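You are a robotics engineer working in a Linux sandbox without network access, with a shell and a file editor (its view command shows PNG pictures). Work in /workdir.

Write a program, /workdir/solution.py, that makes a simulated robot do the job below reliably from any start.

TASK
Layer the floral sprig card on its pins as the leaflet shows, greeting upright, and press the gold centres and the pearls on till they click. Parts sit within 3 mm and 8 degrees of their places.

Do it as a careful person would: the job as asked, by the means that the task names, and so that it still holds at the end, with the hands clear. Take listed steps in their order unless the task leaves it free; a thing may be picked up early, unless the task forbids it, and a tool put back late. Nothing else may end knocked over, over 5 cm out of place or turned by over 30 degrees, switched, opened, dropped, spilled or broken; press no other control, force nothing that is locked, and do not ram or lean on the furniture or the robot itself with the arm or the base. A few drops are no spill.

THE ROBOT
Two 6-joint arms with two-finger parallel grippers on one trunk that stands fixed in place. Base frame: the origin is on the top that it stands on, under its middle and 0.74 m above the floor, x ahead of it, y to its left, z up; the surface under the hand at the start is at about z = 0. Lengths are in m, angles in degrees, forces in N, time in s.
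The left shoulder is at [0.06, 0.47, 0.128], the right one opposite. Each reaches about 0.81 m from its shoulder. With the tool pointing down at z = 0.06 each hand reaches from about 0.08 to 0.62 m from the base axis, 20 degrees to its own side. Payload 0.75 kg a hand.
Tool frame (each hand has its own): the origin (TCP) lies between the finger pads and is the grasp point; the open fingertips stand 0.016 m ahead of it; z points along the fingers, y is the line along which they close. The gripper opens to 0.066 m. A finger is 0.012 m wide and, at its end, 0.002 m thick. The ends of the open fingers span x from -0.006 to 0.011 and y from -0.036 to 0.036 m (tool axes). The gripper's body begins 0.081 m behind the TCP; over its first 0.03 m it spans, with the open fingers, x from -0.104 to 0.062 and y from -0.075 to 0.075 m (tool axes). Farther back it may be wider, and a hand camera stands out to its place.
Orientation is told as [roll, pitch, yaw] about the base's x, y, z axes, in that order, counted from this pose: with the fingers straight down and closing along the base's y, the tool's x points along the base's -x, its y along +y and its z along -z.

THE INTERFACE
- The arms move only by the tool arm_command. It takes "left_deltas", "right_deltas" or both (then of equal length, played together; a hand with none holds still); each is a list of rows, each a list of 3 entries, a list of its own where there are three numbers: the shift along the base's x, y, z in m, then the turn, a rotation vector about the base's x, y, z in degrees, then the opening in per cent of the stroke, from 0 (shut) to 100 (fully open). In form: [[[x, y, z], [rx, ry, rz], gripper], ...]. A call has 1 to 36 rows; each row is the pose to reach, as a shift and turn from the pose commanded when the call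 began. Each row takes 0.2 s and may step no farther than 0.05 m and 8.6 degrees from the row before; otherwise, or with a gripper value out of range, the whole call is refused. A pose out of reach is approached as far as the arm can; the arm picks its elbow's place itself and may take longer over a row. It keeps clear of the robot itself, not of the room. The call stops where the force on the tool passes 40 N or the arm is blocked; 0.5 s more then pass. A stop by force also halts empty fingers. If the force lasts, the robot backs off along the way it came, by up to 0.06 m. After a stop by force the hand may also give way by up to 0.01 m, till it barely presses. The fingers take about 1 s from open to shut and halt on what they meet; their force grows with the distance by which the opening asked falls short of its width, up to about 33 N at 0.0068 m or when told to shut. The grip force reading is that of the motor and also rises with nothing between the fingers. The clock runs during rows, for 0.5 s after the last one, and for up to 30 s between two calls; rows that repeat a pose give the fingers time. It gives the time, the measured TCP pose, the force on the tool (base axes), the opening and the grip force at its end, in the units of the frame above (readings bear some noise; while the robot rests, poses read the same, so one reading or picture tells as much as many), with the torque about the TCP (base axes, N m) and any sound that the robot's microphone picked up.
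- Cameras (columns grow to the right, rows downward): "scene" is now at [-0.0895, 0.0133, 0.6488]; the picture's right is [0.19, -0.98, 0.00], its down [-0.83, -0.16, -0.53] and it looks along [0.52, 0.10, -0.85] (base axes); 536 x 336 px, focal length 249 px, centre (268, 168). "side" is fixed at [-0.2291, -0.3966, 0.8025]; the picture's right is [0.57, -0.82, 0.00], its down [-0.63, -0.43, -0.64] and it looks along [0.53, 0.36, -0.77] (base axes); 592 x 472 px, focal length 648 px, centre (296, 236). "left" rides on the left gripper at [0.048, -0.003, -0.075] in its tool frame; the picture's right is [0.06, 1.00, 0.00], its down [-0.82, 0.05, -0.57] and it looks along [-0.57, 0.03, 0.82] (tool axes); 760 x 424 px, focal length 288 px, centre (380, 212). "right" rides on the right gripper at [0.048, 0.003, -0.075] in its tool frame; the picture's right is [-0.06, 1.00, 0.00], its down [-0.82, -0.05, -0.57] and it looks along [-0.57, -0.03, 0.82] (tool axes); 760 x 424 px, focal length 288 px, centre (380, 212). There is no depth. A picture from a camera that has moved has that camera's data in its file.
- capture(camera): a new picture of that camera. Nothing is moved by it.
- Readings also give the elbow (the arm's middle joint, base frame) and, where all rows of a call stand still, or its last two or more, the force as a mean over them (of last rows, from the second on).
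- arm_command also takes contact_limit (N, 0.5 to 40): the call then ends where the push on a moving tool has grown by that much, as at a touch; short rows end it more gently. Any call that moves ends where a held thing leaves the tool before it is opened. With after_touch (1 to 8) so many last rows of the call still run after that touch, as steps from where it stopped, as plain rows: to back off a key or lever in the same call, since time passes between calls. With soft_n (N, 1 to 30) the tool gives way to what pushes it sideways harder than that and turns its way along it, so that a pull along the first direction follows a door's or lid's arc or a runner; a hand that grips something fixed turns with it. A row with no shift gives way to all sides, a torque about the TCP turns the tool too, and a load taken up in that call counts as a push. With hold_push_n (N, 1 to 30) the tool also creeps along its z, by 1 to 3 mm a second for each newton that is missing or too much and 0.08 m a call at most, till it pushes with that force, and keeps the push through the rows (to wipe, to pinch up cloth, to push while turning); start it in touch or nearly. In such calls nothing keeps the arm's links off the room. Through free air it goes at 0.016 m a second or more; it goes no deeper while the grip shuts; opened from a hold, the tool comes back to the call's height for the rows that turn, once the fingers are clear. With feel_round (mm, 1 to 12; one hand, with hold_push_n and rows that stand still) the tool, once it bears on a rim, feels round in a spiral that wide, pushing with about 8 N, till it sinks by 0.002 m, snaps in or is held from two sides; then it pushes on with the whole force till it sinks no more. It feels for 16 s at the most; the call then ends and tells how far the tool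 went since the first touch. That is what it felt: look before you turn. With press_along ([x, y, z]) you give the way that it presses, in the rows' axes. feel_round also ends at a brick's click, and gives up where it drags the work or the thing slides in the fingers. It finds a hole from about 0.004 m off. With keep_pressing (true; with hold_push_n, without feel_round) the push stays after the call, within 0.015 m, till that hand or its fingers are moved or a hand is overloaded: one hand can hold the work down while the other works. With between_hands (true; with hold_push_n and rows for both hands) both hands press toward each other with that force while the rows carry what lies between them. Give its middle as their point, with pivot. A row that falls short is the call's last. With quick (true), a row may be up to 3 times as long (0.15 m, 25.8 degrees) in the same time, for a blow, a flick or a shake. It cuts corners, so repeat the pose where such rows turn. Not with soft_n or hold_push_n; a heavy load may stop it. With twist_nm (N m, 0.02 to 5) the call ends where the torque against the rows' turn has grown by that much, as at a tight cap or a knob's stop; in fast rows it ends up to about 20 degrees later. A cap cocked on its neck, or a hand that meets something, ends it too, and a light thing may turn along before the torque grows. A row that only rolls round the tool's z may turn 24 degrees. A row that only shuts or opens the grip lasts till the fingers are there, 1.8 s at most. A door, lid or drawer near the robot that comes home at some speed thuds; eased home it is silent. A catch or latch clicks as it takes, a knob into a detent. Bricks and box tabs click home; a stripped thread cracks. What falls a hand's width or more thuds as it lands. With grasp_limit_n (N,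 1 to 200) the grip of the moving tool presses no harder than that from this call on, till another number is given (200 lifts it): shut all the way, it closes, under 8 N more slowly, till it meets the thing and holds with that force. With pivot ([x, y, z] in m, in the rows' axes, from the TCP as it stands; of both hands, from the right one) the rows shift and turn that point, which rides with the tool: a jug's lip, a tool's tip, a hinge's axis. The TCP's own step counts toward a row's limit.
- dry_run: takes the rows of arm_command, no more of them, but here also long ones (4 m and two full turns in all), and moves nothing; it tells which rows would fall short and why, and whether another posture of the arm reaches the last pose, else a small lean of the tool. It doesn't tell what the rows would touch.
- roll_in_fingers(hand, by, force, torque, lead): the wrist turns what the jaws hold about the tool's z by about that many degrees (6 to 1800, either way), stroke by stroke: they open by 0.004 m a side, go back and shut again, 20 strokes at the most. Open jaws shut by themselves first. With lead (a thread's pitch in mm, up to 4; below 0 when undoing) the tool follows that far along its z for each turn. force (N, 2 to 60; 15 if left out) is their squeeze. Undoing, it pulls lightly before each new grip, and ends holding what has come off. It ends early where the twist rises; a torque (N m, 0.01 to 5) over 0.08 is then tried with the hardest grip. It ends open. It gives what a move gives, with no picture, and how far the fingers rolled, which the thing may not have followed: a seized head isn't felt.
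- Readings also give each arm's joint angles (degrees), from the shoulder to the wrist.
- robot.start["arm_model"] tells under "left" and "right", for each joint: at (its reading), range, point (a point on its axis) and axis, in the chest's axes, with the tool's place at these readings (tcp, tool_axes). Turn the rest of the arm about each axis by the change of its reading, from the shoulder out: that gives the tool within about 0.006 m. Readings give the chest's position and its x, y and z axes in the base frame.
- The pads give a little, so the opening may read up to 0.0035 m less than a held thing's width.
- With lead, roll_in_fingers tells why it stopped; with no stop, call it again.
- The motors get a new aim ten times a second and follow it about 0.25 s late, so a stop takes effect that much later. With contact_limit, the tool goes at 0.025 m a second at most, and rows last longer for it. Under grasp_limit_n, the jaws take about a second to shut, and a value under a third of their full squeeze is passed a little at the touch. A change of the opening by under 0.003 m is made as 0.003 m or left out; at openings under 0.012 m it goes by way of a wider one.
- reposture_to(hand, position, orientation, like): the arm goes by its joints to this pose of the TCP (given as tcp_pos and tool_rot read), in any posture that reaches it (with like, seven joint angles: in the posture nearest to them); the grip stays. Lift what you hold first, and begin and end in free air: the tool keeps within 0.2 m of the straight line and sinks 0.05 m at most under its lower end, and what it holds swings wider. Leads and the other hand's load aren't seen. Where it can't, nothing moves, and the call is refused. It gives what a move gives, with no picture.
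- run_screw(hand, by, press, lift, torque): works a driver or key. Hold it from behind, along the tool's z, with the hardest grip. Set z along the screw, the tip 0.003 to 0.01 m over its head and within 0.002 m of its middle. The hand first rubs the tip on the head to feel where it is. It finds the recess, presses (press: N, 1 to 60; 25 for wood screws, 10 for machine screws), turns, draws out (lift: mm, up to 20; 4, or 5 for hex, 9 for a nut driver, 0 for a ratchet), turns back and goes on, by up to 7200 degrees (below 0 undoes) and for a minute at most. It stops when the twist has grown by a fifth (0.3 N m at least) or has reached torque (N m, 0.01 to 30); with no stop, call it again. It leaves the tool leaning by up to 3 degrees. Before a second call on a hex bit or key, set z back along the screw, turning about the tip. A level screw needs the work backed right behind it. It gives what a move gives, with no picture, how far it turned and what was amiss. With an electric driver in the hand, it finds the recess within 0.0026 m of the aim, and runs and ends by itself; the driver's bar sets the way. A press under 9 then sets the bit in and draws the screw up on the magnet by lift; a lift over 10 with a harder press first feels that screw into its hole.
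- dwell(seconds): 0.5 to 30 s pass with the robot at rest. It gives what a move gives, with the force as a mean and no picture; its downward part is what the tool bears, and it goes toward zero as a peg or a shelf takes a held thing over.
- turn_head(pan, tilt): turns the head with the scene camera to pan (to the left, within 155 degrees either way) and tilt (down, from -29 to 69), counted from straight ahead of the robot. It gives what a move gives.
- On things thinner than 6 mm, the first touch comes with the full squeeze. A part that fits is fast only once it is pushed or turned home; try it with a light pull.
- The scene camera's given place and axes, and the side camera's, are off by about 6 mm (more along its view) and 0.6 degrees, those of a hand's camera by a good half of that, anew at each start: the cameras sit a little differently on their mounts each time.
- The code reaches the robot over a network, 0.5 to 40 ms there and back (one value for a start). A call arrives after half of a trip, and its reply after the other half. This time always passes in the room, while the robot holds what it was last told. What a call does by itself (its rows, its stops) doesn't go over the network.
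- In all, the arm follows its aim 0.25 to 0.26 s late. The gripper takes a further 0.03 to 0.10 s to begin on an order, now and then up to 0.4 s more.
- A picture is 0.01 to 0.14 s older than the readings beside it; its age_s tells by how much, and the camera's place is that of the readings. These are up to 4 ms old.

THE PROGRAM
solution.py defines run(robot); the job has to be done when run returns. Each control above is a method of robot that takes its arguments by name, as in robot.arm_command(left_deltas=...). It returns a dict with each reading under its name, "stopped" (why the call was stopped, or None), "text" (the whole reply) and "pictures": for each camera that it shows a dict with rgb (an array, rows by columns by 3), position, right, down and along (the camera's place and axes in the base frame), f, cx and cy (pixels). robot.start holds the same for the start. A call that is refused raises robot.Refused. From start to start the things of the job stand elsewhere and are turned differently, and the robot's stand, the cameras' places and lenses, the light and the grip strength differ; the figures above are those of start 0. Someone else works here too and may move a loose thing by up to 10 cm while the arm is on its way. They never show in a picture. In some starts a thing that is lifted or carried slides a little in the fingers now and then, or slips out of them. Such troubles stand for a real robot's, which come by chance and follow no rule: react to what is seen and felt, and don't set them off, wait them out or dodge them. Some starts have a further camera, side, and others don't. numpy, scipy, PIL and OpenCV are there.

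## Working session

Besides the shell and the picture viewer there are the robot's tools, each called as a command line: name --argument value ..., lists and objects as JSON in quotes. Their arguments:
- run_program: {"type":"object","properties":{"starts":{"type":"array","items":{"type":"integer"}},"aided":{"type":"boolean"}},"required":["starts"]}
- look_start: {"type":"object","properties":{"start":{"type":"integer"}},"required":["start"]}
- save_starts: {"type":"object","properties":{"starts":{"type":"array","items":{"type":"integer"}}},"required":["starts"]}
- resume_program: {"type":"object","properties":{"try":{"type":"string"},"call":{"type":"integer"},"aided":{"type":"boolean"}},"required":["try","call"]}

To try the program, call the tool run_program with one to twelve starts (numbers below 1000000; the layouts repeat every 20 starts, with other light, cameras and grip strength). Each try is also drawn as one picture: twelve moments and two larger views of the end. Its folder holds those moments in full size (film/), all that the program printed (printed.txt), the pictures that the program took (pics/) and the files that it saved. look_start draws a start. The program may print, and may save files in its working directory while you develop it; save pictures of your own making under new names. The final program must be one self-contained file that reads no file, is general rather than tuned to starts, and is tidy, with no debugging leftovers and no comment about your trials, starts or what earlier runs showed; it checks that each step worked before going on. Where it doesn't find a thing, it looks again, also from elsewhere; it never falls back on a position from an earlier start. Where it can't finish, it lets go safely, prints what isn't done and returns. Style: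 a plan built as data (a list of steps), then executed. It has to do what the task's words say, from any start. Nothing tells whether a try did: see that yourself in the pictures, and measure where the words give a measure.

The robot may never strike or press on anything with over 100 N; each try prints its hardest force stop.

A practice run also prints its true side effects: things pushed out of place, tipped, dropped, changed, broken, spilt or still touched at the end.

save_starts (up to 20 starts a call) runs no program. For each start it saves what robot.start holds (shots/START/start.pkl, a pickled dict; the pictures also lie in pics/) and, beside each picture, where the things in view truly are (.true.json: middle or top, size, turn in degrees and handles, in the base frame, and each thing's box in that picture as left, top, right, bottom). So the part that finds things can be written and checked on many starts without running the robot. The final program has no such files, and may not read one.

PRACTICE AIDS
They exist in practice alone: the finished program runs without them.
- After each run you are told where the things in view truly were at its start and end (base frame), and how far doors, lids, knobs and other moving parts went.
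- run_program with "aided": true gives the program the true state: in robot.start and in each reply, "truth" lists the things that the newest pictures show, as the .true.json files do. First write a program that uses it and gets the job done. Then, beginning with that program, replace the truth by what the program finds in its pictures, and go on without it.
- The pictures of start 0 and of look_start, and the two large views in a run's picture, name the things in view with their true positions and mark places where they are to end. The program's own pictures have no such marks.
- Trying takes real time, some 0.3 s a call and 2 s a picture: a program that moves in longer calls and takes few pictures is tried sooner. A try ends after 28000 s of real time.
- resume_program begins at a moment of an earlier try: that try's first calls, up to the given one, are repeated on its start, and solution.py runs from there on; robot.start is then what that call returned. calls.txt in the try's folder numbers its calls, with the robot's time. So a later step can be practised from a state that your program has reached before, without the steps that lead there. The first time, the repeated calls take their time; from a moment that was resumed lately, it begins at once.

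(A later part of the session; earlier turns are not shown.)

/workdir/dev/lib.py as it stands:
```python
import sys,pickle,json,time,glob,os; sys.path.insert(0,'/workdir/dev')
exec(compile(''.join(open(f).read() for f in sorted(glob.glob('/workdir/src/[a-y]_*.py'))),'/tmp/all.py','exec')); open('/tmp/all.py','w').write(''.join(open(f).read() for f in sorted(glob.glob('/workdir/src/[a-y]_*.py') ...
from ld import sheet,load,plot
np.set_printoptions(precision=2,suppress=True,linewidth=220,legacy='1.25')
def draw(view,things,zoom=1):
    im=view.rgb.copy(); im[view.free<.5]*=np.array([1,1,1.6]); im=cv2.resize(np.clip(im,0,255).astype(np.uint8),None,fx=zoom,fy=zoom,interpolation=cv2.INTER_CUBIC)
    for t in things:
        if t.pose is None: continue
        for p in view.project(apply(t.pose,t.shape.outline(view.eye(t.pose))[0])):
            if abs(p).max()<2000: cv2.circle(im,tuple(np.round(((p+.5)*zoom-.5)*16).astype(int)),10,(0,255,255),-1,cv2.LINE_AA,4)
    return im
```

```bash
cd /workdir; cat src/e_bench.py src/f_panel.py
```

```text
# ---------------------------------------------------------------- keeping track of things

FROM_BASE = pose(rot=turn(z=90 * DEG))
BARE_MAT = np.array([(x, y, MAT_TOP) for x in range(-330, 331, 6) for y in range(-82, 183, 6)
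                     if abs(y) > 75 or x > 100 or -135 < x < -100])
# How far a held thing may have moved since the last look, along and about the tool's axes.
CREPT, PUSHED, SLIPPED = (np.diag(np.square(np.multiply(deviations, [1, 1, 1, DEG, DEG, DEG]))) for deviations in (
    (0.15, 0.05, 0.1, 0.5, 0.7, 0.7), (0.7, 0.1, 0.8, 2, 3, 1.5), (2.5, 0.2, 2.5, 4, 10, 8)))


def alike(one, other):
    """Whether one thing's colours could be taken for the other's."""
    return one.colour == other.colour or {one.colour, other.colour} in ({'gold', 'yellow'}, {'pearl', 'navy'}, {'pearl', 'white'})


class Bench:
    """The arms, the cameras, and what they have shown of the kit."""

    def __init__(self, robot):
        self.robot, self.things = robot, kit()
        self.card, self.mat, self.panel = (self.things[name] for name in ('card', 'mat', 'panel'))
        self.arms = {side: Arm(robot, side, FROM_BASE) for side in ('left', 'right')}
        self.ring = None                # the print on the laid panel
        self.rough = set()              # things that have yet to be seen closely
        self.stands = np.zeros((0, 3))  # points of the places that parts were taken from

    def picture(self, camera):
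        return self.robot.capture(camera=camera)['pictures'][camera]

    def parts(self):
        return [thing for thing in self.things.values() if thing not in (self.card, self.mat)]

    def known(self, besides=None):
        """The parts that lie in known places."""
        held = [arm.held for arm in self.arms.values()]
        return [thing for thing in self.parts() if thing.pose is not None and thing not in held and thing is not besides]

    def floor(self, point):
        """The height of the top under that point."""
        if np.all(abs(point[:2]) < (85, 60)):
            return PANEL_TOP if self.panel.placed else CARD_TOP
        return MAT_TOP * np.all(abs(point[:2] - self.mat.pose[:2, 3]) < (340, 140))

    def take(self, arm, thing):
        """Notes that the thing has left its place in that hand."""
        if thing.rest > MAT_TOP and not any(thing.slack):
            self.stands = np.vstack([self.stands, thing.footprint()])
        arm.held, arm.first_grip, thing.placed = thing, arm.grip, False

    def lose(self, thing, last):
        thing.pose, thing.last, thing.placed = None, last[:2], False
        thing.slack = (6, 10) if isinstance(thing.shape, Flat) else (0, 0)

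    @staticmethod
    def park(arm):
        """Takes the hand up and aside, out of the head's view and the other hand's way."""
        hand, shoulder = arm.hand, arm.chain.points[0]
        aside = down((0.85 * shoulder[0] + 0.15 * arm.from_base[0, 3], shoulder[1] + 290, 170), -90 * DEG)
        if np.linalg.norm((aside - hand)[:3, 3]) > 30:
            arm.travel(*[raised(hand, 45)] * int(hand[2, 3] < 70 and arm.posture(raised(hand, 45)) is not None), aside)
        arm.anchor()

    def make_way(self, arm):
        for other in self.arms.values():
            if other is not arm and abs(other.hand[0, 3]) < 330:
                self.park(other)

    def get_ready(self):
        """Finds the card and the kit, and learns where the hands truly are."""
        for arm in self.arms.values():
            self.park(arm)
        self.survey(*self.find_card())
        for arm in self.arms.values():
            self.find_fingers(arm)
            self.take_bearings(arm)
            self.tour(arm)

    def find_card(self):
        """Makes the card's frame that of the arms. Returns the head's picture and its camera's pose."""
        for pan, tilt_down in ((0, 60), (20, 55), (-20, 55), (0, 45)):
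            self.robot.turn_head(pan=pan, tilt=tilt_down)
            picture = self.picture('scene')
            view = View(picture, grey_of(picture['rgb']), FROM_BASE @ camera_pose(picture))
            score, where = spot(view, self.card, np.array([0, 300]), (350, 250), CARD_TOP)
            if score > 0.5:
                from_base = inverse(raised(where, -CARD_TOP)) @ FROM_BASE
                for side, old in list(self.arms.items()):
                    arm = self.arms[side] = Arm(self.robot, side, from_base)
                    arm.q, arm.order = old.q, old.order
                self.card.pose, self.card.doubt = pose((0, 0, CARD_TOP)), spread(0, 0, 0, 0)
                self.mat.pose, self.mat.doubt = pose((0, 50, 0)), spread(10, 0, 0, 2)
                return picture, from_base @ camera_pose(picture)
        raise Trouble('the card was not found')

    def survey(self, picture, camera):
        """Seeks the cut-outs in the head's picture, in which the caps are too small to tell."""
        view = View(picture, grey_of(picture['rgb']), camera)
        align(view, [self.card, self.mat], spread(15, 5, 0.6, 3), np.zeros(3), reaches_for(14))
        self.mat.doubt = spread(2, 0, 0, 0.4)
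        on_mat = np.zeros_like(view.free)
        fill(on_mat, view.cover(self.mat.shape, self.mat.pose))
        fill(on_mat, view.cover(rectangle(100, 75, 0, 0), self.card.pose), 0)
        view.free *= on_mat
        for thing in self.parts():
            if isinstance(thing.shape, Flat):
                score, where = spot(view, thing, self.mat.pose[:3, 3], (330, 135), thing.rest, self.known())
                if score > 0.1:
                    thing.pose, thing.doubt = where, spread(4, 0, 0, 5)
                    self.rough.add(thing)

    def find_fingers(self, arm):
        """Learns how the camera sits on the hand from the outline of the open fingers."""
        self.make_way(arm)
        for x, y in ((120, 60), (200, 40), (0, 20)):
            arm.travel(down((x * np.sign(arm.chain.points[0, 0]), y, 150), -90 * DEG), opening=STROKE)
            picture = self.picture(arm.side)
            arm.grey = grey_of(picture['rgb'])
            view = View(picture, arm.grey, inverse(arm.chain.at(arm.q)[0]) @ arm.from_base @ camera_pose(picture))
            fingers = Thing('fingers', 'dark', Fingers(arm.opening), 0, np.eye(4), spread(0, 0, 0, 0))
            if align(view, [fingers], spread(4, 4, 0.35, 0.35), view.camera[:3, 3], reaches_for(40))[2][fingers].good(0.7):
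                arm.mount = view.camera
                return
        raise Trouble(f'the {arm.side} camera does not show its fingers')

    def take_bearings(self, arm):
        """Learns anew where the hand truly is, by looking at the card from two sides."""
        self.make_way(arm)
        arm.errors, side = Errors(), np.sign(arm.chain.points[0, 0])
        for x, y, z, yaw in ((20, -10, 90, 20), (60, 0, 62, 90)):
            arm.carry(down((side * x, y, z), (side * yaw - 90) * DEG))
            self.look(arm)

    def tour(self, arm):
        """Looks at the arm's half of the mat."""
        side = np.sign(arm.chain.points[0, 0])
        for x, y, z, yaw in ((170, 40, 75, 70), (150, 135, 125, 0)):
            arm.travel(down((side * x, y, z), (side * yaw - 90) * DEG))
            view = self.look(arm)
        for thing in self.parts():
            if thing.pose is None:
                self.discover(view, thing, arm.hand[:3, 3], (220, 62))

    def discover(self, view, thing, middle, radius):
        """Seeks a thing whose place is unknown in a picture from a hand. Returns whether it was found."""
        others = [other for other in self.known() if alike(thing, other)]
        for height in dict.fromkeys((thing.rest, MAT_TOP)):
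            score, thing.pose = spot(view, thing, middle, radius, height, others)
            if score > 0.25 and self.examine(view, thing, 8):
                self.rough.add(thing)
                return True
        thing.pose = None
        return False

    def search(self, thing):
        """Goes over the mat with the hands' cameras, from where the thing last was. Returns whether it was found."""
        stations = sorted(product((-170, 170), (135, 45, -45)), key=lambda station: np.hypot(*np.subtract(thing.last, station)))
        for x, y in [np.clip(thing.last, (-300, -45), (300, 135)), *stations]:
            arm, goal = self.arms['left' if x < 0 else 'right'], down((x, y, 130), np.sign(60.5 - y) * 90 * DEG)
            if arm.posture(goal) is not None:
                self.make_way(arm)
                arm.carry(goal, STROKE)
                if self.discover(self.look(arm), thing, np.array([x, y]), (220, min(110, 200 - y))):
                    return True
        return False

    def look(self, arm, beside=None, touched=False):
        """Takes a picture from the hand, and refines by it where the hand and the things in view are.

        That includes what the hand holds, or what the arm beside it holds; this may have touched something.
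        """
        view = View(self.picture(arm.side), arm.grey, arm.hand @ arm.mount)
        view.hide_fingers(arm.hand, arm.opening)
        arm.grey = arm.grey + view.balance(BARE_MAT)
        if arm.held:
            doubts = (turned_doubt(doubt, arm.hand[:3, :3]) for doubt in (PUSHED if touched else CREPT, SLIPPED))
            self.see_grip(arm, view, *doubts)
        self.see_marks(arm, view.without([other.carried() for other in (arm, beside) if other and other.held]))
        view.camera = arm.hand @ arm.mount
        if beside:
            self.see_grip(beside, view, spread(1, 1, 1, 0.7), spread(8, 8, 3, 4))
        rest = view.without([other.carried() for other in (arm, beside) if other and other.held])
        for thing in self.known():
            if thing in self.rough and rest.share(thing) > 0.9 and view.distance(thing) < min(220, 1.5 * view.eye(thing.pose)[2]):
                self.examine(rest, thing, 12)
        return view

    def see_marks(self, arm, view):
        """Learns the hand's true pose from the things that are well known and show where they should."""
        hand, doubt = arm.hand, arm.doubt()
        unsure = np.sqrt(np.diag(doubt)) * view.focal
        reaches = reaches_for(4 * (unsure[:3].max() / (hand[2, 3] + 80) + unsure[3:].max()))
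        fixed = [self.card, self.mat]
        marks = [self.ring if thing is self.panel and thing.placed else thing for thing in fixed + self.known()]
        marks = [thing for thing in marks if thing and thing not in self.rough and view.share(thing) > 0]
        amiss = []
        while marks:
            trials = [replace(t, doubt=t.doubt + spread(0.06, 0, 0, 0.1) * (t not in fixed)) for t in marks]
            twist, left, matches = align(view, trials, doubt, hand[:3, 3], reaches)
            view.matches.update(zip(marks, matches.values()))
            poor = [t for t in marks if view.matches[t].shown > 20 and not view.matches[t].good(0.3, 0)]
            if not poor:
                for thing, trial in zip(marks, trials):
                    thing.pose, thing.doubt = trial.pose, trial.doubt
                if sum(match.hits for match in matches.values()) > 80:
                    self.rough.update(thing for thing in amiss if thing not in fixed and not thing.placed)
                return arm.learn(nudged(hand, twist), twist, doubt, left)
            view.camera, amiss = hand @ arm.mount, amiss + poor
            marks = [thing for thing in marks if thing not in poor]

    def shows_card(self, view):
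        """Whether the card, or what lies on it, was seen where it should be."""
        marks = [match for thing, match in view.matches.items() if thing is self.card or thing.placed]
        return sum(match.hits for match in marks if match.good(0.3, 0)) > 40

    def examine(self, view, thing, radius):
        """Seeks the thing near its last place in a picture from a hand. Returns whether it is there."""
        others = [other for other in self.known(thing) if other not in self.rough]
        clear = view.without([other for other in others if other.summit > thing.summit + 1])
        period, yaw = thing.shape.period, heading(thing.pose)
        starts = [thing.pose]
        if not thing.placed:
            others = [other for other in others if alike(thing, other)]
            score, where = spot(clear, thing, thing.pose[:3, 3], radius, thing.pose[2, 3], others, yaw, radius / 16)
            starts += [where] * int(score > 0.15)
        elif len(thing.shape.holes) == 1:
            starts += [thing.pose @ pose(rot=turn(z=angle)) for angle in np.arange(8 * DEG, period - 4 * DEG, 8 * DEG)]
        best, match = None, Match()
        for slack, start in product(dict.fromkeys([thing.slack if thing.placed else (0, 0), thing.slack]), starts):
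            trial = replace(thing, pose=start, doubt=spread(1.5, *slack, 5 * (period > 1)))
            found = fit(clear, trial, 7)
            if found.good(0.45) and found.hits > 1.1 * match.hits:
                best, match = trial, found
            if match.good(0.75):
                break
        view.matches[thing] = match
        if best is None:
            return False
        thing.pose, thing.doubt = best.pose, best.doubt + spread(0.3, 0, 0, 0.3)
        self.rough.discard(thing)
        return True

    @staticmethod
    def see_grip(arm, view, creep, slip):
        """Refines the pose of the held thing, which has crept a little in the fingers or has slipped."""
        best = None
        for doubt, pixels in ((creep, 5), (slip, 20)):
            trial = arm.carried()
            trial.doubt += doubt
            match = fit(view, trial, pixels)
            if best is None or match.hits > 1.15 * view.matches[arm.held].hits + 3:
                best, view.matches[arm.held] = trial, match
        arm.note_grip(best)


# ---------------------------------------------------------------- the panel

HALF_PANEL = 82.3
WATCH = down((-45, -12, 125), -90 * DEG)


def under_edge(frame, edge, slope, opening):
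    """The right hand, sloping down to the left, with an edge (x, z in the frame) on its lower finger."""
    slope = slope * DEG
    x, z = edge - 13 * np.array([np.cos(slope), np.sin(slope)]) + opening / 2 * np.array([-np.sin(slope), np.cos(slope)])
    return frame @ pose((x, 0, z), turn(y=np.pi / 2 - slope)) @ down((0, 0, 0), -90 * DEG)


def take_panel(bench, panel):
    """Lifts the panel's right edge with one finger until the fingers can shut on its faces."""
    arm, helper = bench.arms['right'], bench.arms['left']
    bench.make_way(helper)
    helper.carry(down(panel.pose[:3, 3] + [30, -10, 90], -90 * DEG))
    find_again(bench, helper, panel)
    bench.park(helper)

    def hand(out, up, slope, opening):
        edge = apply(panel.pose, (HALF_PANEL, 0, 0))
        return under_edge(pose(edge, turn(z=heading(panel.pose))), np.array([out, up]), slope, opening)

    arm.travel(hand(60, 60, 50, 40), opening=40)
    bench.look(arm)
    arm.travel(hand(20, 25, 50, 40), speed=25)
    bench.look(arm)
    arm.travel(hand(17, 7, 50, 40))
    if not bench.look(arm).matches[panel].good(0.3):
        raise Trouble('it is not where it was')
    arm.settle(hand(15, 1.5, 50, 40), (2.5, 1, 2, 3), stride=4, shake=False)
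    arm.follow([hand(out, 1.5, 50, 40) for out in np.linspace(13, 0, 6)])
    begin = min(2 * HALF_PANEL * panel.pose[2, 0], 50)
    heights, shares = np.linspace(begin + 3, 56, 24), np.linspace(0, 1, 24)
    slopes, openings = 50 - 26 * shares, 40 - 24 * shares
    inward = 14 * (heights ** 2 - begin ** 2) / 57 ** 2
    arm.follow([hand(-i, h - begin, s, w) for i, h, s, w in zip(inward, heights, slopes, openings)], openings)
    openings = np.linspace(14, 2, 7)
    arm.follow([hand(-inward[-1], 56 - begin, 24, w) for w in openings], openings)
    arm.squeeze(20)
    if not 0.3 < arm.opening < 4:
        raise Trouble('the fingers missed it')
    flat = inverse(under_edge(np.eye(4), np.array([HALF_PANEL, 0]), 0, 2))
    arm.grip, arm.grip_doubt, arm.squash, arm.origin, bench.ring = flat, spread(3, 3, 2, 2), 1.0, arm.hand, None
    bench.take(arm, panel)
    arm.travel(raised(arm.hand, 45), speed=15)


def thread_panel(bench, panel):
    """Sets the sloping panel on its first pin, while the left hand's camera watches."""
    arm, helper = bench.arms['right'], bench.arms['left']
    *pin, top = PINS['pink']

    def goal(height):
        return pose((*pin, height), turn(y=-20.5 * DEG)) @ pose(-panel.shape.holes[0]) @ inverse(arm.grip)

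    def hole():
        return apply(arm.grip, panel.shape.holes[0])

    def check(depth=-np.inf):
        if not bench.look(helper, arm).matches[panel].good():
            raise Trouble('it does not show in the fingers')
        x, y, z = apply(arm.hand, hole()) - PINS['pink']
        if depth > 0 and (np.hypot(x, y) > 2 or z > -depth):
            raise Trouble('it missed its pin')

    arm.travel(goal(top + 38), goal(top + 20), speed=15)
    helper.travel(WATCH)
    for height, tolerance in ((10, (1.5, 2, 1.5, 0.8)), (3, (0.7, 1, 1.5, 0.6)), (3, (0.6, 1, 1.5, 0.6))):
        check()
        arm.settle(arm.swung(goal(top - 1), height + 1, hole()), tolerance, hole())
    check()
    arm.swing(top - 4 - apply(arm.hand, hole())[2], hole())
    check()
    arm.settle(goal(29), (1.5, 1, 2, 1), hole(), stride=3, tries=4, shake=False)
    check(depth=3.5)


def lower_panel(bench):
    """Lets the panel's right edge down on the lower finger, and draws the finger out."""
    arm = bench.arms['right']
    arm.held = None
    angles = np.linspace(20.5, 5, 26)
    edges = [(PINS['pink'][0] - 39.3 * np.cos(a) + 2 * HALF_PANEL * np.cos(a), CARD_TOP + 2 * HALF_PANEL * np.sin(a)) for a in angles * DEG]
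    slopes, openings = np.interp(angles, (5, 20.5), (50, 20.5)), np.interp(angles, (5, 19, 20.5), (40, 14, 8))
    arm.follow([under_edge(np.eye(4), np.array(e), s, w) for e, s, w in zip(edges, slopes, openings)], openings)
    arm.follow([under_edge(np.eye(4), np.add(edges[-1], (out, 0)), 50, 40) for out in np.linspace(2, 20, 10)])
    arm.travel(raised(arm.hand, 50), speed=15)


def lay_panel(bench, step, panel):
    arm, helper = bench.arms['right'], bench.arms['left']
    if arm.held is not panel:
        take_panel(bench, panel)
    thread_panel(bench, panel)
    panel.pose, panel.slack, panel.placed = step.target(panel), (2, 2), True
    bench.rough.add(panel)
    lower_panel(bench)
    bench.park(arm)
    helper.travel(down((0, -5, 75), -90 * DEG))
    bench.ring = printed_ring(verify(bench, helper, panel, step.target(panel)))
```

```bash
cd /workdir; cat src/g_parts.py src/h_plan.py
```

```text
# ---------------------------------------------------------------- taking and threading the small parts

BODY = np.array([(x, y * side, -97) for x, y in ((-107, 40), (-30, 75), (25, 75), (62, 25)) for side in (1, -1)])


AIMS = 1.5 * np.array([(0, 0), (0, 0), (1, 0), (-1, 0), (0, 1), (0, -1)])   # tried in turn after misses


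@dataclass
class Hold:
    """How a kind of part is held."""
    yaws: tuple         # of the hand on the part, in degrees
    height: float       # of the fingertips above the part's underside
    force: float
    squeeze: float      # how far the fingers may close beyond the part's width
    play: float         # how far it may slide in the fingers before it is taken anew
    drop: float = 0     # how far above its seat it is let go
    soft: bool = False


def clearance(hand, opening, points):
    """The least distance from the points to the fingers and the gap between them."""
    x, y, z = apply(inverse(hand), points).T
    back = np.maximum(-z, 0)
    outside = [np.maximum(x - 4.85 - 0.19 * back, -4.85 - 0.375 * back - x), abs(y) - opening / 2 - 2.14 - 0.49 * back, z]
    return np.linalg.norm(np.maximum(outside, 0), axis=0).min(initial=99)


def strain(arm, hand, opening, obstacles):
    """How awkward this pose is for the arm."""
    q = arm.posture(raised(hand, 70 - hand[2, 3]))
    if q is None:
        return np.inf
    body = apply(hand, BODY)
    to_leaflet = np.min(215 + 0.45 * body[:, 2] - body[:, 1])
    return (4 * ramp(q[2], 60 * DEG, 22 * DEG) ** 2 + 0.2 * abs(q[5]) + 10 * ramp(to_leaflet, 12, -10)
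            + 10 * ramp(clearance(hand, opening, obstacles), 7, 0) ** 2)


def symmetries(thing):
    """The turns that leave the thing looking the same."""
    period = 2 * np.pi if thing.shape.printed else max(thing.shape.period, 20 * DEG)
    return [pose(rot=turn(z=angle)) for angle in np.arange(round(2 * np.pi / period)) * period]


def obstacles_round(bench, thing, where):
    """Points of what the fingers might meet when they hold the thing there."""
    points = np.vstack([bench.stands, *(apply(other.pose, other.shape.points) for other in bench.known(thing))])
    return points[np.linalg.norm((points - where[:3, 3])[:, :2], axis=1) > 8]


def choose_grasp(bench, thing, target, hold):
    """The arm, the hand's pose on the thing, and the thing's width there."""
    turns, best = symmetries(thing), (np.inf,)
    here, there = (obstacles_round(bench, thing, where) for where in (thing.pose, target))
    for lean, yaw, arm in product((0, 6, -6, 12, -12, 18, -18), np.multiply(hold.yaws, DEG), bench.arms.values()):
        if abs(lean) / 20 >= best[0]:
            break
        middle, width = thing.shape.span(np.array([0, 0, hold.height]), yaw)
        grasp = down(middle, yaw) @ pose(rot=turn(y=lean * DEG))
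        picks = [strain(arm, thing.pose @ t @ grasp, width + 14, here) for t in turns]
        places = [strain(arm, raised(target, hold.drop) @ t @ grasp, width + 8, there) for t in turns]
        cost = min(picks) + min(places) + abs(lean) / 20
        if cost < best[0]:
            best = cost, arm, turns[np.argmin(picks)] @ grasp, width
    if len(best) == 1:
        raise Trouble('it is out of reach')
    return best[1:]


def choose_target(bench, arm, target, hold):
    """The target, turned by the held thing's symmetry to suit the hand."""
    there = obstacles_round(bench, arm.held, target)
    return min((target @ t for t in symmetries(arm.held)),
               key=lambda turned: strain(arm, raised(turned, hold.drop) @ inverse(arm.grip), arm.opening + 9, there))


def find_again(bench, arm, thing):
    """Looks at a thing that the hand has come for, which may have been moved meanwhile."""
    view = bench.look(arm)
    if not bench.examine(view, thing, 25):
        bench.lose(thing, thing.pose[:3, 3])
        raise Trouble('it is not where it was')
    return view


def pick(bench, step, thing):
    """Takes the thing from where it lies. Returns the arm that holds it."""
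    hold = step.hold
    arm, grasp, width = choose_grasp(bench, thing, step.target(thing), hold)

    def goal():
        hand = thing.pose @ grasp
        return raised(hand, max(0, bench.floor(hand[:3, 3]) + 0.2 + 4.85 * abs(hand[2, 0]) - hand[2, 3]))

    bench.make_way(arm)
    arm.carry(raised(goal(), 35), 60)
    view = find_again(bench, arm, thing)
    if thing.shape.printed and ink_skew(view, thing) < -0.15:
        thing.pose = thing.pose @ pose(rot=turn(z=np.pi))
        raise Trouble('it lies the other way round')
    arm.travel(raised(goal(), 5), opening=width + 14)
    if not bench.look(arm).matches[thing].good(0.35):
        raise Trouble('it is not where it was')
    arm.settle(goal(), (0.9, 1, 2, 2), tries=4)
    arm.squeeze(hold.force, width - hold.squeeze)
    if not width - hold.squeeze + (-3 if hold.soft else 1) < arm.opening < width + 4:
        raise Trouble('the fingers missed it')
    arm.squash, arm.origin = min(1, (arm.opening + 0.8) / width) if hold.soft else 1, arm.hand
    arm.note_grip(replace(thing, doubt=spread(0.8, 0.4, 2, 2) + thing.doubt))
    arm.grip[1, 3] = inverse(grasp)[1, 3]
    arm.grip_doubt[1, :] = arm.grip_doubt[:, 1] = np.eye(6)[1] * (0.8 if hold.soft else 0.2) ** 2
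    if not arm.lift(step.top + 4 - thing.pose[2, 3] if thing.placed else 8):
        raise Trouble('it would not come up')
    bench.take(arm, thing)
    arm.travel(raised(arm.hand, 20))
    check_grip(bench, arm)
    return arm


def set_down(bench, arm):
    """Lays the held thing on a bare spot of the mat."""
    thing = arm.held
    taken = np.vstack([bench.stands, bench.card.footprint() * 1.2, *(other.footprint() for other in bench.known())])
    nearest, points = cKDTree(taken[:, :2]).query, thing.footprint() - thing.pose[:3, 3]
    points = points @ thing.pose[:3, :3]
    spots = [pose((x, y, MAT_TOP), turn(z=yaw * 90 * DEG)) for x, y, yaw in product(range(-260, 261, 20), range(-60, 141, 10), range(4))]
    spots.sort(key=lambda spot: np.linalg.norm((spot - arm.hand)[:2, 3]) / 40 - min(nearest(apply(spot, points)[:, :2])[0].min(), 25))
    height = MAT_TOP + 1.5 + max(0, -inverse(arm.grip)[2, 3])
    spot = next((spot for spot in spots if strain(arm, hand_for(arm, spot, height), arm.opening + 9, taken) < 1.5), None)
    if spot is None:
        raise Trouble('there is no room to set it down')
    arm.carry(hand_for(arm, spot, height + 8))
    bench.look(arm)
    arm.settle(hand_for(arm, spot, height), (3, 1, 3, 5), tries=4, stride=4)
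    thing.pose, thing.slack = spot, (0.1, 0.1)
    bench.rough.add(thing)
    let_go(arm)


def fetch(bench, step, thing):
    """Brings the thing over its pins. Returns the arm that holds it and the thing's target."""
    arm = next((arm for arm in bench.arms.values() if arm.held is thing), None) or pick(bench, step, thing)
    target = choose_target(bench, arm, step.target(thing), step.hold)
    if not has_slid(arm, step.hold):
        arm.carry(hand_for(arm, target, step.top + 8))
        check_grip(bench, arm)
    if has_slid(arm, step.hold):
        set_down(bench, arm)
        raise Trouble('it slid in the fingers')
    return arm, target


def has_slid(arm, hold):
    slide = difference(inverse(arm.grip), inverse(arm.first_grip))
    return abs(slide[2]) > hold.play or np.hypot(*slide[:2]) > 2 * hold.play or np.hypot(*slide[3:5]) > 25 * DEG


def check_grip(bench, arm, touched=False):
    view = bench.look(arm, touched=touched)
    if not view.matches[arm.held].good(0.35):
        raise Trouble('it does not show in the fingers')
    return view


def hand_for(arm, target, height):
    """The hand's pose that has the held thing over its target, with its underside at that height."""
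    return raised(target, height - target[2, 3]) @ inverse(arm.grip)


def astray(arm, target):
    """How far the held thing's worst hole is from its pin, and the height of its highest hole."""
    holes = arm.held.shape.holes
    now = apply(arm.hand @ arm.grip, holes)
    return np.linalg.norm((now - apply(target, holes))[:, :2], axis=1).max(), now[:, 2].max()


def aim(bench, arm, step, target):
    """Holds the thing just above its pins. Returns the target that it is aimed at."""
    target = nudged(target, np.r_[AIMS[step.misses % len(AIMS)], 0, 0, 0, 0])
    lever = max(np.linalg.norm(arm.held.shape.holes, axis=1).max(), 10)
    tolerance = (0.6, 1, min(2, 60 / lever), 25 / lever)
    for attempt in range(5):
        before, point = arm.q, arm.grip[:3, 3]
        met = arm.settle(arm.swung(hand_for(arm, target, step.top - 0.5), 3, point), tolerance, point, tries=6)
        if attempt and met and abs(arm.q - before).max() < 0.35 * DEG:
            break
        if not bench.shows_card(check_grip(bench, arm)):
            raise Astray('the card does not show where it should')
    return target


def enter(bench, arm, target, top):
    """Lowers the held thing over the tips of its pins. Returns whether it went on them."""
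    first = arm.grip
    for extra in (0, 1.5, 3, 4.5):
        arm.swing(top - 4.5 - extra - astray(arm, target)[1], arm.grip[:3, 3])
        check_grip(bench, arm, touched=True)
        off, height = astray(arm, target)
        if height < top - 2.8:
            return off < 2.6
        if first[2, 3] - arm.grip[2, 3] > 1.2:
            break
    return False


def slide_down(bench, arm, target, top, end):
    """Takes the held thing down its pins to that height, or as far as it goes. Returns whether it is on them."""
    for height in np.linspace(top - 4.5, end, 2 + int((top - end) / 12))[1:]:
        arm.settle(hand_for(arm, target, height), (1.5, 1.2, 3, 3), arm.grip[:3, 3], 4, stride=3.5, shake=False)
        check_grip(bench, arm, touched=True)
        off, highest = astray(arm, target)
        if off > 2.6 or highest > height + 2.5:
            break
    return off <= 2.6 and highest < top - 2.8


def let_go(arm):
    arm.held = None
    arm.fingers(arm.opening + 9)
    arm.lift(6)
    arm.travel(raised(arm.hand, 25))
    arm.fingers(60)


def verify(bench, arm, thing, target):
    """Looks whether the thing that was let go lies in its place. Returns the picture that shows it."""
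    bench.rough.add(thing)
    for shift in (0, 25):
        if shift:
            arm.travel(arm.hand @ pose((-shift, 0, -shift)))
        view = bench.look(arm)
        if thing not in bench.rough or bench.examine(view, thing, 0):
            break
    else:
        bench.lose(thing, target[:3, 3])
        raise Trouble('it is not on its pins')
    error = difference(thing.pose, target)
    yaw = wrapped(heading(thing.pose) - heading(target), thing.shape.period) * (thing.shape.period > 1)
    if np.hypot(*error[:2]) > 2.5 or error[2] > 3 or abs(yaw) > 5 * DEG:
        raise Trouble('it sits askew')
    return view


def thread(bench, arm, step, target):
    """Puts the held thing on its pins. Returns whether it went on."""
    aimed, arm.clicked = aim(bench, arm, step, target), False
    end = step.seat + step.hold.drop + max(0, step.hold.height - inverse(arm.grip)[2, 3])
    try:
        return enter(bench, arm, aimed, step.top) and slide_down(bench, arm, aimed, step.top, min(end, step.top - 4.5))
    except Trouble:
        if not arm.clicked:     # a cap that snaps on is reported as having left the fingers
            raise
    return True


def lay(bench, step, thing):
    """Takes a part and leaves it on its pins."""
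    arm, target = fetch(bench, step, thing)
    if not (thread(bench, arm, step, target) or arm.clicked):
        step.misses += 1
        raise Trouble('it missed its pins')
    thing.pose, thing.slack, thing.placed, thing.fast = target, (1.5, 3), True, arm.clicked
    let_go(arm)
    if not thing.fast:
        verify(bench, arm, thing, target)


def press_home(bench, step, thing):
    """Presses ever harder on a cap with the shut fingers, till it clicks."""
    top, point = raised(step.target(thing), thing.shape.top), np.zeros(3)
    obstacles = obstacles_round(bench, thing, top)

    def effort(way):
        arm, goal = way
        return strain(arm, goal, 0, obstacles) + np.linalg.norm(difference(goal, arm.hand) / [400, 400, 400, 4, 4, 4])

    arm, goal = min(((arm, down(top[:3, 3], yaw * 15 * DEG)) for arm in bench.arms.values() for yaw in range(24)), key=effort)
    bench.make_way(arm)
    arm.carry(raised(goal, 12), 30)
    if not bench.shows_card(bench.look(arm)):
        raise Astray('the card does not show where it should')
    arm.fingers(0)
    arm.settle(arm.swung(goal, 3, point), (0.8, 1.5, 2, 10))
    arm.swing(top[2, 3] - 1 - arm.hand[2, 3], point)
    start, arm.clicked = arm.q, False
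    for force in (8, 16, 22, 27, 32):
        with suppress(Trouble):
            arm.push(start, force)
        if arm.clicked:
            break
    thing.fast = arm.clicked
    arm.push(arm.q, 0)
    arm.lift(6)
    arm.travel(raised(arm.hand, 20), opening=60)
    if not thing.fast:
        verify(bench, arm, thing, step.target(thing))
        raise Trouble('it did not click')


def press_on(bench, step, thing):
    """Sets a cap on its pin and presses it home."""
    if not (thing.fast or step.seated and thing.placed):
        step.seated = False
        lay(bench, step, thing)
        step.seated = True
    if not thing.fast:
        press_home(bench, step, thing)


# ---------------------------------------------------------------- the plan

@dataclass
class Step:
    action: object
    part: str
    hold: Hold
    pins: tuple
    seat: float         # height of the part's underside when it is home
    angle: float = 0    # degrees
    thing: Thing = None
    misses: int = 0
    seated: bool = False

    @property
    def top(self):
        return max(PINS[pin][2] for pin in self.pins)

    def target(self, thing):
        middle = np.mean([PINS[pin] for pin in self.pins], axis=0) - thing.shape.holes.mean(axis=0)
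        return pose((*middle[:2], self.seat), turn(z=self.angle * DEG))

    def __str__(self):
        return self.part + f' ({self.pins[0]} pin)' * (len(self.pins) == 1)


STEM = Hold((0, 180), height=-1.5, force=7, squeeze=4.5, play=6, drop=3.5)
LEAVES = Hold((0,), height=-1.5, force=6, squeeze=4.5, play=5, drop=3.5)
LARGE = Hold((-18, 18), height=3.5, force=12, squeeze=5, play=4, drop=2.8, soft=True)
SMALL = Hold((-18, 18), height=4, force=12, squeeze=3.5, play=3.5, drop=4, soft=True)
BANNER = Hold((0, 180), height=-0.5, force=8, squeeze=4.5, play=4, drop=3)
CAP = Hold((0,), height=5.5, force=20, squeeze=6.5, play=3, drop=1)

PLAN = [
    Step(lay_panel, 'panel', None, tuple(PINS), 14.3),
    Step(lay, 'stem', STEM, ('pink', 'orange', 'yellow'), 16.3),
    Step(lay, 'leaves', LEAVES, ('pink',), 19.4, 108),
    Step(lay, 'leaves', LEAVES, ('orange',), 19.4, 82),
    Step(lay, 'leaves', LEAVES, ('yellow',), 19.4, 64.6),
    Step(lay, 'large pink', LARGE, ('pink',), 21.9, 0),
    Step(lay, 'large orange', LARGE, ('orange',), 21.9, 18),
    Step(lay, 'large yellow', LARGE, ('yellow',), 21.9, 36),
    Step(lay, 'small pink', SMALL, ('pink',), 25.6, 36),
    Step(lay, 'small orange', SMALL, ('orange',), 25.6, 54),
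    Step(lay, 'small yellow', SMALL, ('yellow',), 25.6, 0),
    Step(press_on, 'centre', CAP, ('pink',), 29.3),
    Step(press_on, 'centre', CAP, ('orange',), 29.3),
    Step(press_on, 'centre', CAP, ('yellow',), 29.3),
    Step(lay, 'banner', BANNER, ('left', 'right'), 16.3),
    Step(press_on, 'pearl', CAP, ('left',), 21.3),
    Step(press_on, 'pearl', CAP, ('right',), 21.3),
]
TRIES = 8


def part_for(bench, step):
    """Of the loose parts that fit the step, the one farthest from the robot."""
    loose = [thing for thing in bench.parts() if thing.name.startswith(step.part) and not thing.placed]
    return max(loose, key=lambda thing: -np.inf if thing.pose is None else thing.pose[1, 3])


def regroup(bench, arm):
    """Takes the hand back from the work, and sees what it still holds."""
    thing, where = arm.held, arm.hand[:3, 3]
    if thing is bench.panel:
        seen = arm.opening > 0.3
    else:
        seen = thing and bench.look(arm, touched=True).matches[thing].good(0.35)
    if thing and not seen:
        if thing is not bench.panel and where[2] > 45:
            set_down(bench, arm)
        arm.held = None
        bench.lose(thing, where)
    if arm.hand[2, 3] < CRUISE - 15:
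        if not arm.held:
            arm.fingers(arm.opening + 9)
        if arm.held or arm.hand[2, 2] < -0.9:
            arm.lift(max(6, 44 - arm.hand[2, 3]))
        else:
            arm.travel(arm.hand @ pose((0, 0, -30)), speed=10)


def carry_out(bench, step):
    lost = 0
    for attempt in range(TRIES):
        try:
            step.thing = step.thing or part_for(bench, step)
            if step.thing.pose is None and not bench.search(step.thing):
                lost += 1
                raise Trouble('it was not found')
            return step.action(bench, step, step.thing)
        except Trouble as trouble:
            print(f'{step}: {trouble}')
            if lost > 1:
                break
            for arm in bench.arms.values():
                with suppress(Trouble):
                    regroup(bench, arm)
                    if isinstance(trouble, Astray) and arm.held:
                        bench.take_bearings(arm)
    raise Trouble(f'{step} failed {attempt + 1} times')


def leave(bench):
    """Sets down what is still held where it was taken from, and takes the hands away."""
    for arm in bench.arms.values():
        with suppress(Trouble):
            if arm.held:
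                arm.carry(raised(arm.origin, 6))
                let_go(arm)
        with suppress(Trouble):
            bench.park(arm)


def run(robot):
    bench, steps = Bench(robot), [replace(step) for step in PLAN]
    try:
        bench.get_ready()
        while steps:
            carry_out(bench, steps[0])
            print(f'{steps.pop(0)}: done')
    except Trouble as trouble:
        print(f'Gave up: {trouble}. Not done: {", ".join(map(str, steps))}.')
    finally:
        leave(bench)
```

```bash
cd /workdir; cat dev/harness.py; cat /tmp/ed.py; cat dev/show.py
```

```text
# ---- dev harness
import pickle, time, os
np.set_printoptions(precision=2, suppress=True, linewidth=220, legacy='1.25')
VERBOSE = True
class Rec:
    def __init__(s, robot): s.r = robot; s.start = robot.start; s.Refused = robot.Refused; s.n = 0; s.npic = 0; s.looks = []; s.truth = None; s.moves = []; s.wr = []
    def __getattr__(s, k):
        if k.startswith('__'): raise AttributeError(k)
        f = getattr(s.r, k)
        def g(**kw):
            out = f(**kw); s.n += 1
            if k == 'capture': s.pic = out['pictures'][kw['camera']]; s.truth = out.get('truth'); s.npic += 1
            else:
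                s.last = out
                extra = [l for l in out['text'].split('\n') if not l.startswith(('left_', 'right_', 'chest', 'head', 'clock', 'stops so far', 'right joints', 'left joints'))]
                if extra: print('   call', s.n, extra)
            return out
        return g
def ringdump(b): return b.ring and ((b.ring.shape.points, b.ring.shape.ways), b.ring.pose, b.ring.doubt)
_look = Bench.look
def look(b, arm, *a, **k):
    r = b.robot
    st = dict(side=arm.side, hand=arm.hand, doubt=arm.doubt(), mount=arm.mount, grey=arm.grey, opening=arm.opening, held=arm.held and arm.held.name, squash=arm.squash, grip=arm.grip, grip_doubt=arm.grip_doubt,
              things={n: (t.pose, t.doubt, t.placed, t.slack) for n, t in b.things.items()}, rough=[t.name for t in b.rough], q=arm.q, other={s: (o.hand, o.held and o.held.name, o.grip, o.opening) for s, o in b.arms.items()})
    st['ring'] = ringdump(b)
    v = _look(b, arm, *a, **k)
    st.update(call=r.n, pic={**r.pic, 'rgb': cv2.imencode('.png', r.pic['rgb'])[1]}, truth=r.truth, after=arm.hand, grip_after=arm.grip, things_after={n: t.pose for n, t in b.things.items()}); r.looks.append(st)
    e = difference(arm.hand, st['hand']); st['other_after'] = {s: (o.hand, o.held and o.held.name, o.grip, o.opening) for s, o in b.arms.items()}; h = a[0] if a else arm
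    if VERBOSE: print(f'  look {len(r.looks)-1} call {r.n} {arm.side[0]} at', arm.hand[:3, 3].round(), 'innov', e[:3], 'hits', sum(m.hits for m in v.matches.values()), '/', sum(m.shown for m in v.matches.values()),
        *(('grip', h.grip[:3, 3], 'is', (h.hand @ h.grip)[:3, 3], Rotation.from_matrix((h.hand @ h.grip)[:3, :3]).as_euler('xyz', degrees=True).round(1), v.matches[h.held].hits, v.matches[h.held].shown) if h.held and h.held in v.matches else ()))
    return v
Bench.look = look
_read = Arm.read
def read(a, reply):
    _read(a, reply); a.pinch = reply[f'{a.side}_finger_force']; a.force = a.from_base[:3, :3] @ reply[f'{a.side}_contact_force']
Arm.read = read
_send = Arm.send
def send(a, orders, *x, **k):
    q0 = a.q; o0 = a.order; out = _send(a, orders, *x, **k)
    a.robot.moves.append((a.robot.n, a.side, len(orders), q0, o0, a.q, a.order, a.leads.mean(0), a.hand, a.force, a.opening)); return out
Arm.send = send
_settle = Arm.settle
def settle(a, goal, tol, *x, **k):
    n = len(a.robot.moves); pt = np.array(k.get('point', x[0] if x else (0, 0, 0)), float); e0 = apply(goal, pt) - apply(a.hand, pt); ok = _settle(a, goal, tol, *x, **k)
    E = np.array([e0] + [apply(goal, pt) - apply(m[8], pt) for m in a.robot.moves[n:]])
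    if VERBOSE: print('  settle', ok, 'xy', np.hypot(E[:, 0], E[:, 1]).round(1), 'z', E[:, 2].round(1), 'rot', (difference(goal, a.hand)[3:] / DEG).round(1), 'F', a.force.round())
    return ok
Arm.settle = settle
STATE = dict(k=0, step=None, b=None)
def checkpoint(b):
    r = b.robot; st = STATE['step']
    open(f'ck_{r.n}.pkl', 'wb').write(pickle.dumps(dict(dump(b), k=STATE['k'], thing=st and st.thing and st.thing.name, misses=st and st.misses, seated=st and st.seated, base=getattr(b, 'true_base', None))))
    print('CHECKPOINT', r.n, 'step', STATE['k'], 'clock', r.last.get('clock'))
def dump(b):
    return dict(ring=ringdump(b), bench={k: v for k, v in vars(b).items() if isinstance(v, (np.ndarray, int, float, str))}, things={n: {k: v for k, v in vars(t).items() if k != 'shape'} for n, t in b.things.items()}, rough=[t.name for t in b.rough],
        arms={s: {**{k: v for k, v in vars(a).items() if k not in ('robot', 'chain', 'errors', 'held')}, 'held': a.held and a.held.name, 'errors': vars(a.errors), 'chain': vars(a.chain)} for s, a in b.arms.items()})
def restore(r, path):
    d = pickle.load(open(path, 'rb')); b = Bench.__new__(Bench); vars(b).update(d['bench']); b.robot = r; b.things = kit(); b.card, b.mat, b.panel = b.things['card'], b.things['mat'], b.things['panel']
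    for n, t in d['things'].items():
        if n in b.things: vars(b.things[n]).update({k: v for k, v in t.items() if k not in ('name', 'colour', 'rest')})
    b.ring = d.get('ring') and Thing('ring', 'ink', Ink(*d['ring'][0]), PANEL_TOP, *d['ring'][1:], placed=True)
    b.rough = {b.things[n] for n in d['rough']}; b.arms = {}
    for s, x in d['arms'].items():
        a = b.arms[s] = Arm.__new__(Arm); a.adrift = True; vars(a).update(x); a.robot = r; a.held = x['held'] and b.things[x['held']]
        a.errors = Errors(); vars(a.errors).update(x['errors']); a.chain = Chain.__new__(Chain); vars(a.chain).update(x['chain'])
    return b, d
def tr(b, name):
    r = b.robot; out = []
    if getattr(b, 'true_base', None) is None: return out
    name = {'leaves': 'leaf', 'centre': 'gold'}.get(name, name)
    for t in r.truth or []:
        if name in t['name']: out.append((apply(b.true_base, 1e3 * np.array(t['centre'])).round(1).tolist(), round(t['yaw'] + 90, 1), t['tilt'], t['foot_top_z']))
    return out
_carry_out = carry_out
def carry_out(b, step):
    STATE.update(step=step, b=b); r = b.robot
    if getattr(b, 'true_base', None) is None and r.start.get('truth') and STATE['k'] == 0:
        p = [t for t in r.start['truth'] if t['name'] == 'inked panel'][0]['centre']; b.true_base = pose((1e3*p[1]-230, -(1e3*p[0]+10), 0), turn(z=90*DEG))
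    if STATE['k'] == 0: print('map', {n: None if t.pose is None else t.pose[:2, 3].round().tolist() for n, t in b.things.items()}, 'rough', [t.name for t in b.rough])
    checkpoint(b); _carry_out(b, step); t = step.thing
    print('PLACED', t.name, (difference(t.pose, step.target(t))[:3]).round(1), round(wrapped(heading(t.pose) - step.angle * DEG, t.shape.period) / DEG, 1), 'truth', tr(b, step.part)); STATE['k'] += 1; STATE['step'] = None
_regroup = regroup
def regroup(b, arm):
    if arm.side == 'left': print('  TROUBLE truth', tr(b, STATE['step'].part)); checkpoint(b)
    _regroup(b, arm)
    if arm.side == 'right': checkpoint(b)
_choose_grasp = choose_grasp
def choose_grasp(b, t, *x):
    out = _choose_grasp(b, t, *x); print(' grasp', t.name, out[0].side, 'at', t.pose[:3, 3].round(1), 'yaw', round(heading(t.pose @ out[1] @ pose(rot=np.diag([1, -1, -1]))) / DEG), 'lean', round(180 - tilt(out[1]) / DEG), 'width', round(out[2], 1)); return out
_squeeze = Arm.squeeze
def squeeze(a, *x): _squeeze(a, *x); print('  squeezed', x, 'opening', round(a.opening, 1), 'pinch', a.pinch)
Arm.squeeze = squeeze
_push = Arm.push
def push(a, start, force):
    try: _push(a, start, force)
    finally: print('  push', force, a.hand[:3, 3], (difference(a.hand, a.truly(start)[0])[3:] / DEG).round(1), a.force, a.clicked)
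Arm.push = push
_examine = Bench.examine
def examine(b, v, t, radius):
    p = t.pose; ok = _examine(b, v, t, radius)
    print('   examine', t.name, ok, v.matches[t].hits, v.matches[t].shown, 'moved', (t.pose - p)[:3, 3].round(1), 'to', t.pose[:3, 3].round(1), Rotation.from_matrix(t.pose[:3, :3]).as_euler('xyz', degrees=True).round(1)); return ok
Bench.examine = examine
real_run = run
def resume(r, run_name, call):
    b, d = restore(r, f'/workdir/runs/{run_name}/ck_{call}.pkl'); r.n = call; r.last = r.start; STATE['k'] = d['k']
    steps = [replace(s) for s in PLAN[d['k']:]]; steps[0].thing = d['thing'] and b.things[d['thing']]; steps[0].misses = d.get('misses') or 0; steps[0].seated = bool(d.get('seated')); STATE['step'] = steps[0]
    return b, steps
def go_on(b, steps):
    try:
        for s in steps: carry_out(b, s)
    finally: leave(b)
def run(robot):
    r = Rec(robot); t0 = time.time()
    try: main(r)
    except Exception:
        import traceback; print(traceback.format_exc()[-1500:])
    finally:
        pickle.dump((r.looks, r.moves), open('data.pkl', 'wb')); print('calls', r.n, 'pics', r.npic, 'real', round(time.time() - t0), 'cpu', round(time.process_time()))
def sub(f,a,b):
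    f='/workdir/'+f; s=open(f).read(); assert s.count(a)==1,(f,a,s.count(a)); open(f,'w').write(s.replace(a,b))
def between(f,a,b,new):
    f='/workdir/'+f; s=open(f).read(); assert s.count(a)==1,(f,a,s.count(a)); i=s.index(a); j=s.index(b,i) if b else len(s); open(f,'w').write(s[:i]+new+s[j:])
exec(open('/workdir/dev/lib.py').read())
def mkview(st,after=True):
    pic={**st['pic'],'rgb':cv2.imdecode(st['pic']['rgb'],1)}
    hand=st['after'] if after else st['hand']
    v=View(pic,st['grey'],hand@st['mount']); v.hide_fingers(hand,st['opening'])
    v.balance(BARE_MAT); T=kit()
    for n,t in T.items():
        if n in st['things']:
            t.pose=st['things_after'][n] if after else st['things'][n][0]; t.doubt=st['things'][n][1]; t.placed=st['things'][n][2]
    if st['held']: T[st['held']].pose=hand@(st['grip_after'] if after else st['grip'])
    if st['held']: t=T[st['held']]; t.shape=t.shape.gripped(unit(st['grip_after'][1,:3]*[1,1,0]),st.get('squash',1))
    if st.get('ring'): T['ring']=Thing('ring','ink',Ink(*st['ring'][0]),PANEL_TOP,*st['ring'][1:])
    for side,(h,held,grip,w) in st.get('other_after',{}).items():
        if side!=st['side'] and held: T[held].pose=h@grip
    return v,T
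if __name__=='__main__':
    looks,moves=load(sys.argv[1]); ims=[]
    opts=dict(a.split('=') for a in sys.argv[2:] if '=' in a); z=float(opts.get('z',1)); crop=eval(opts.get('crop','None'))
    for k in [int(a) for a in sys.argv[2:] if '=' not in a]:
        v,T=mkview(looks[k])
        if opts.get('raw'): v.free[:]=1; T={}
        im=draw(v,T.values(),z)
        if not opts.get('raw'):
            for p in PINS.values():
                px=v.project(np.array([p]))[0]
                if abs(px).max()<2000: cv2.circle(im,tuple(np.round(((px+.5)*z-.5)*16).astype(int)),24,(0,0,255),-1,cv2.LINE_AA,4)
        if crop: im=im[int(crop[1]*z):int(crop[3]*z),int(crop[0]*z):int(crop[2]*z)].copy()
        cv2.putText(im,str(k),(5,22),0,.8,(255,0,0),2); ims.append(im)
    sheet(ims,'s',int(opts.get('cols',2)),rot=False)
```

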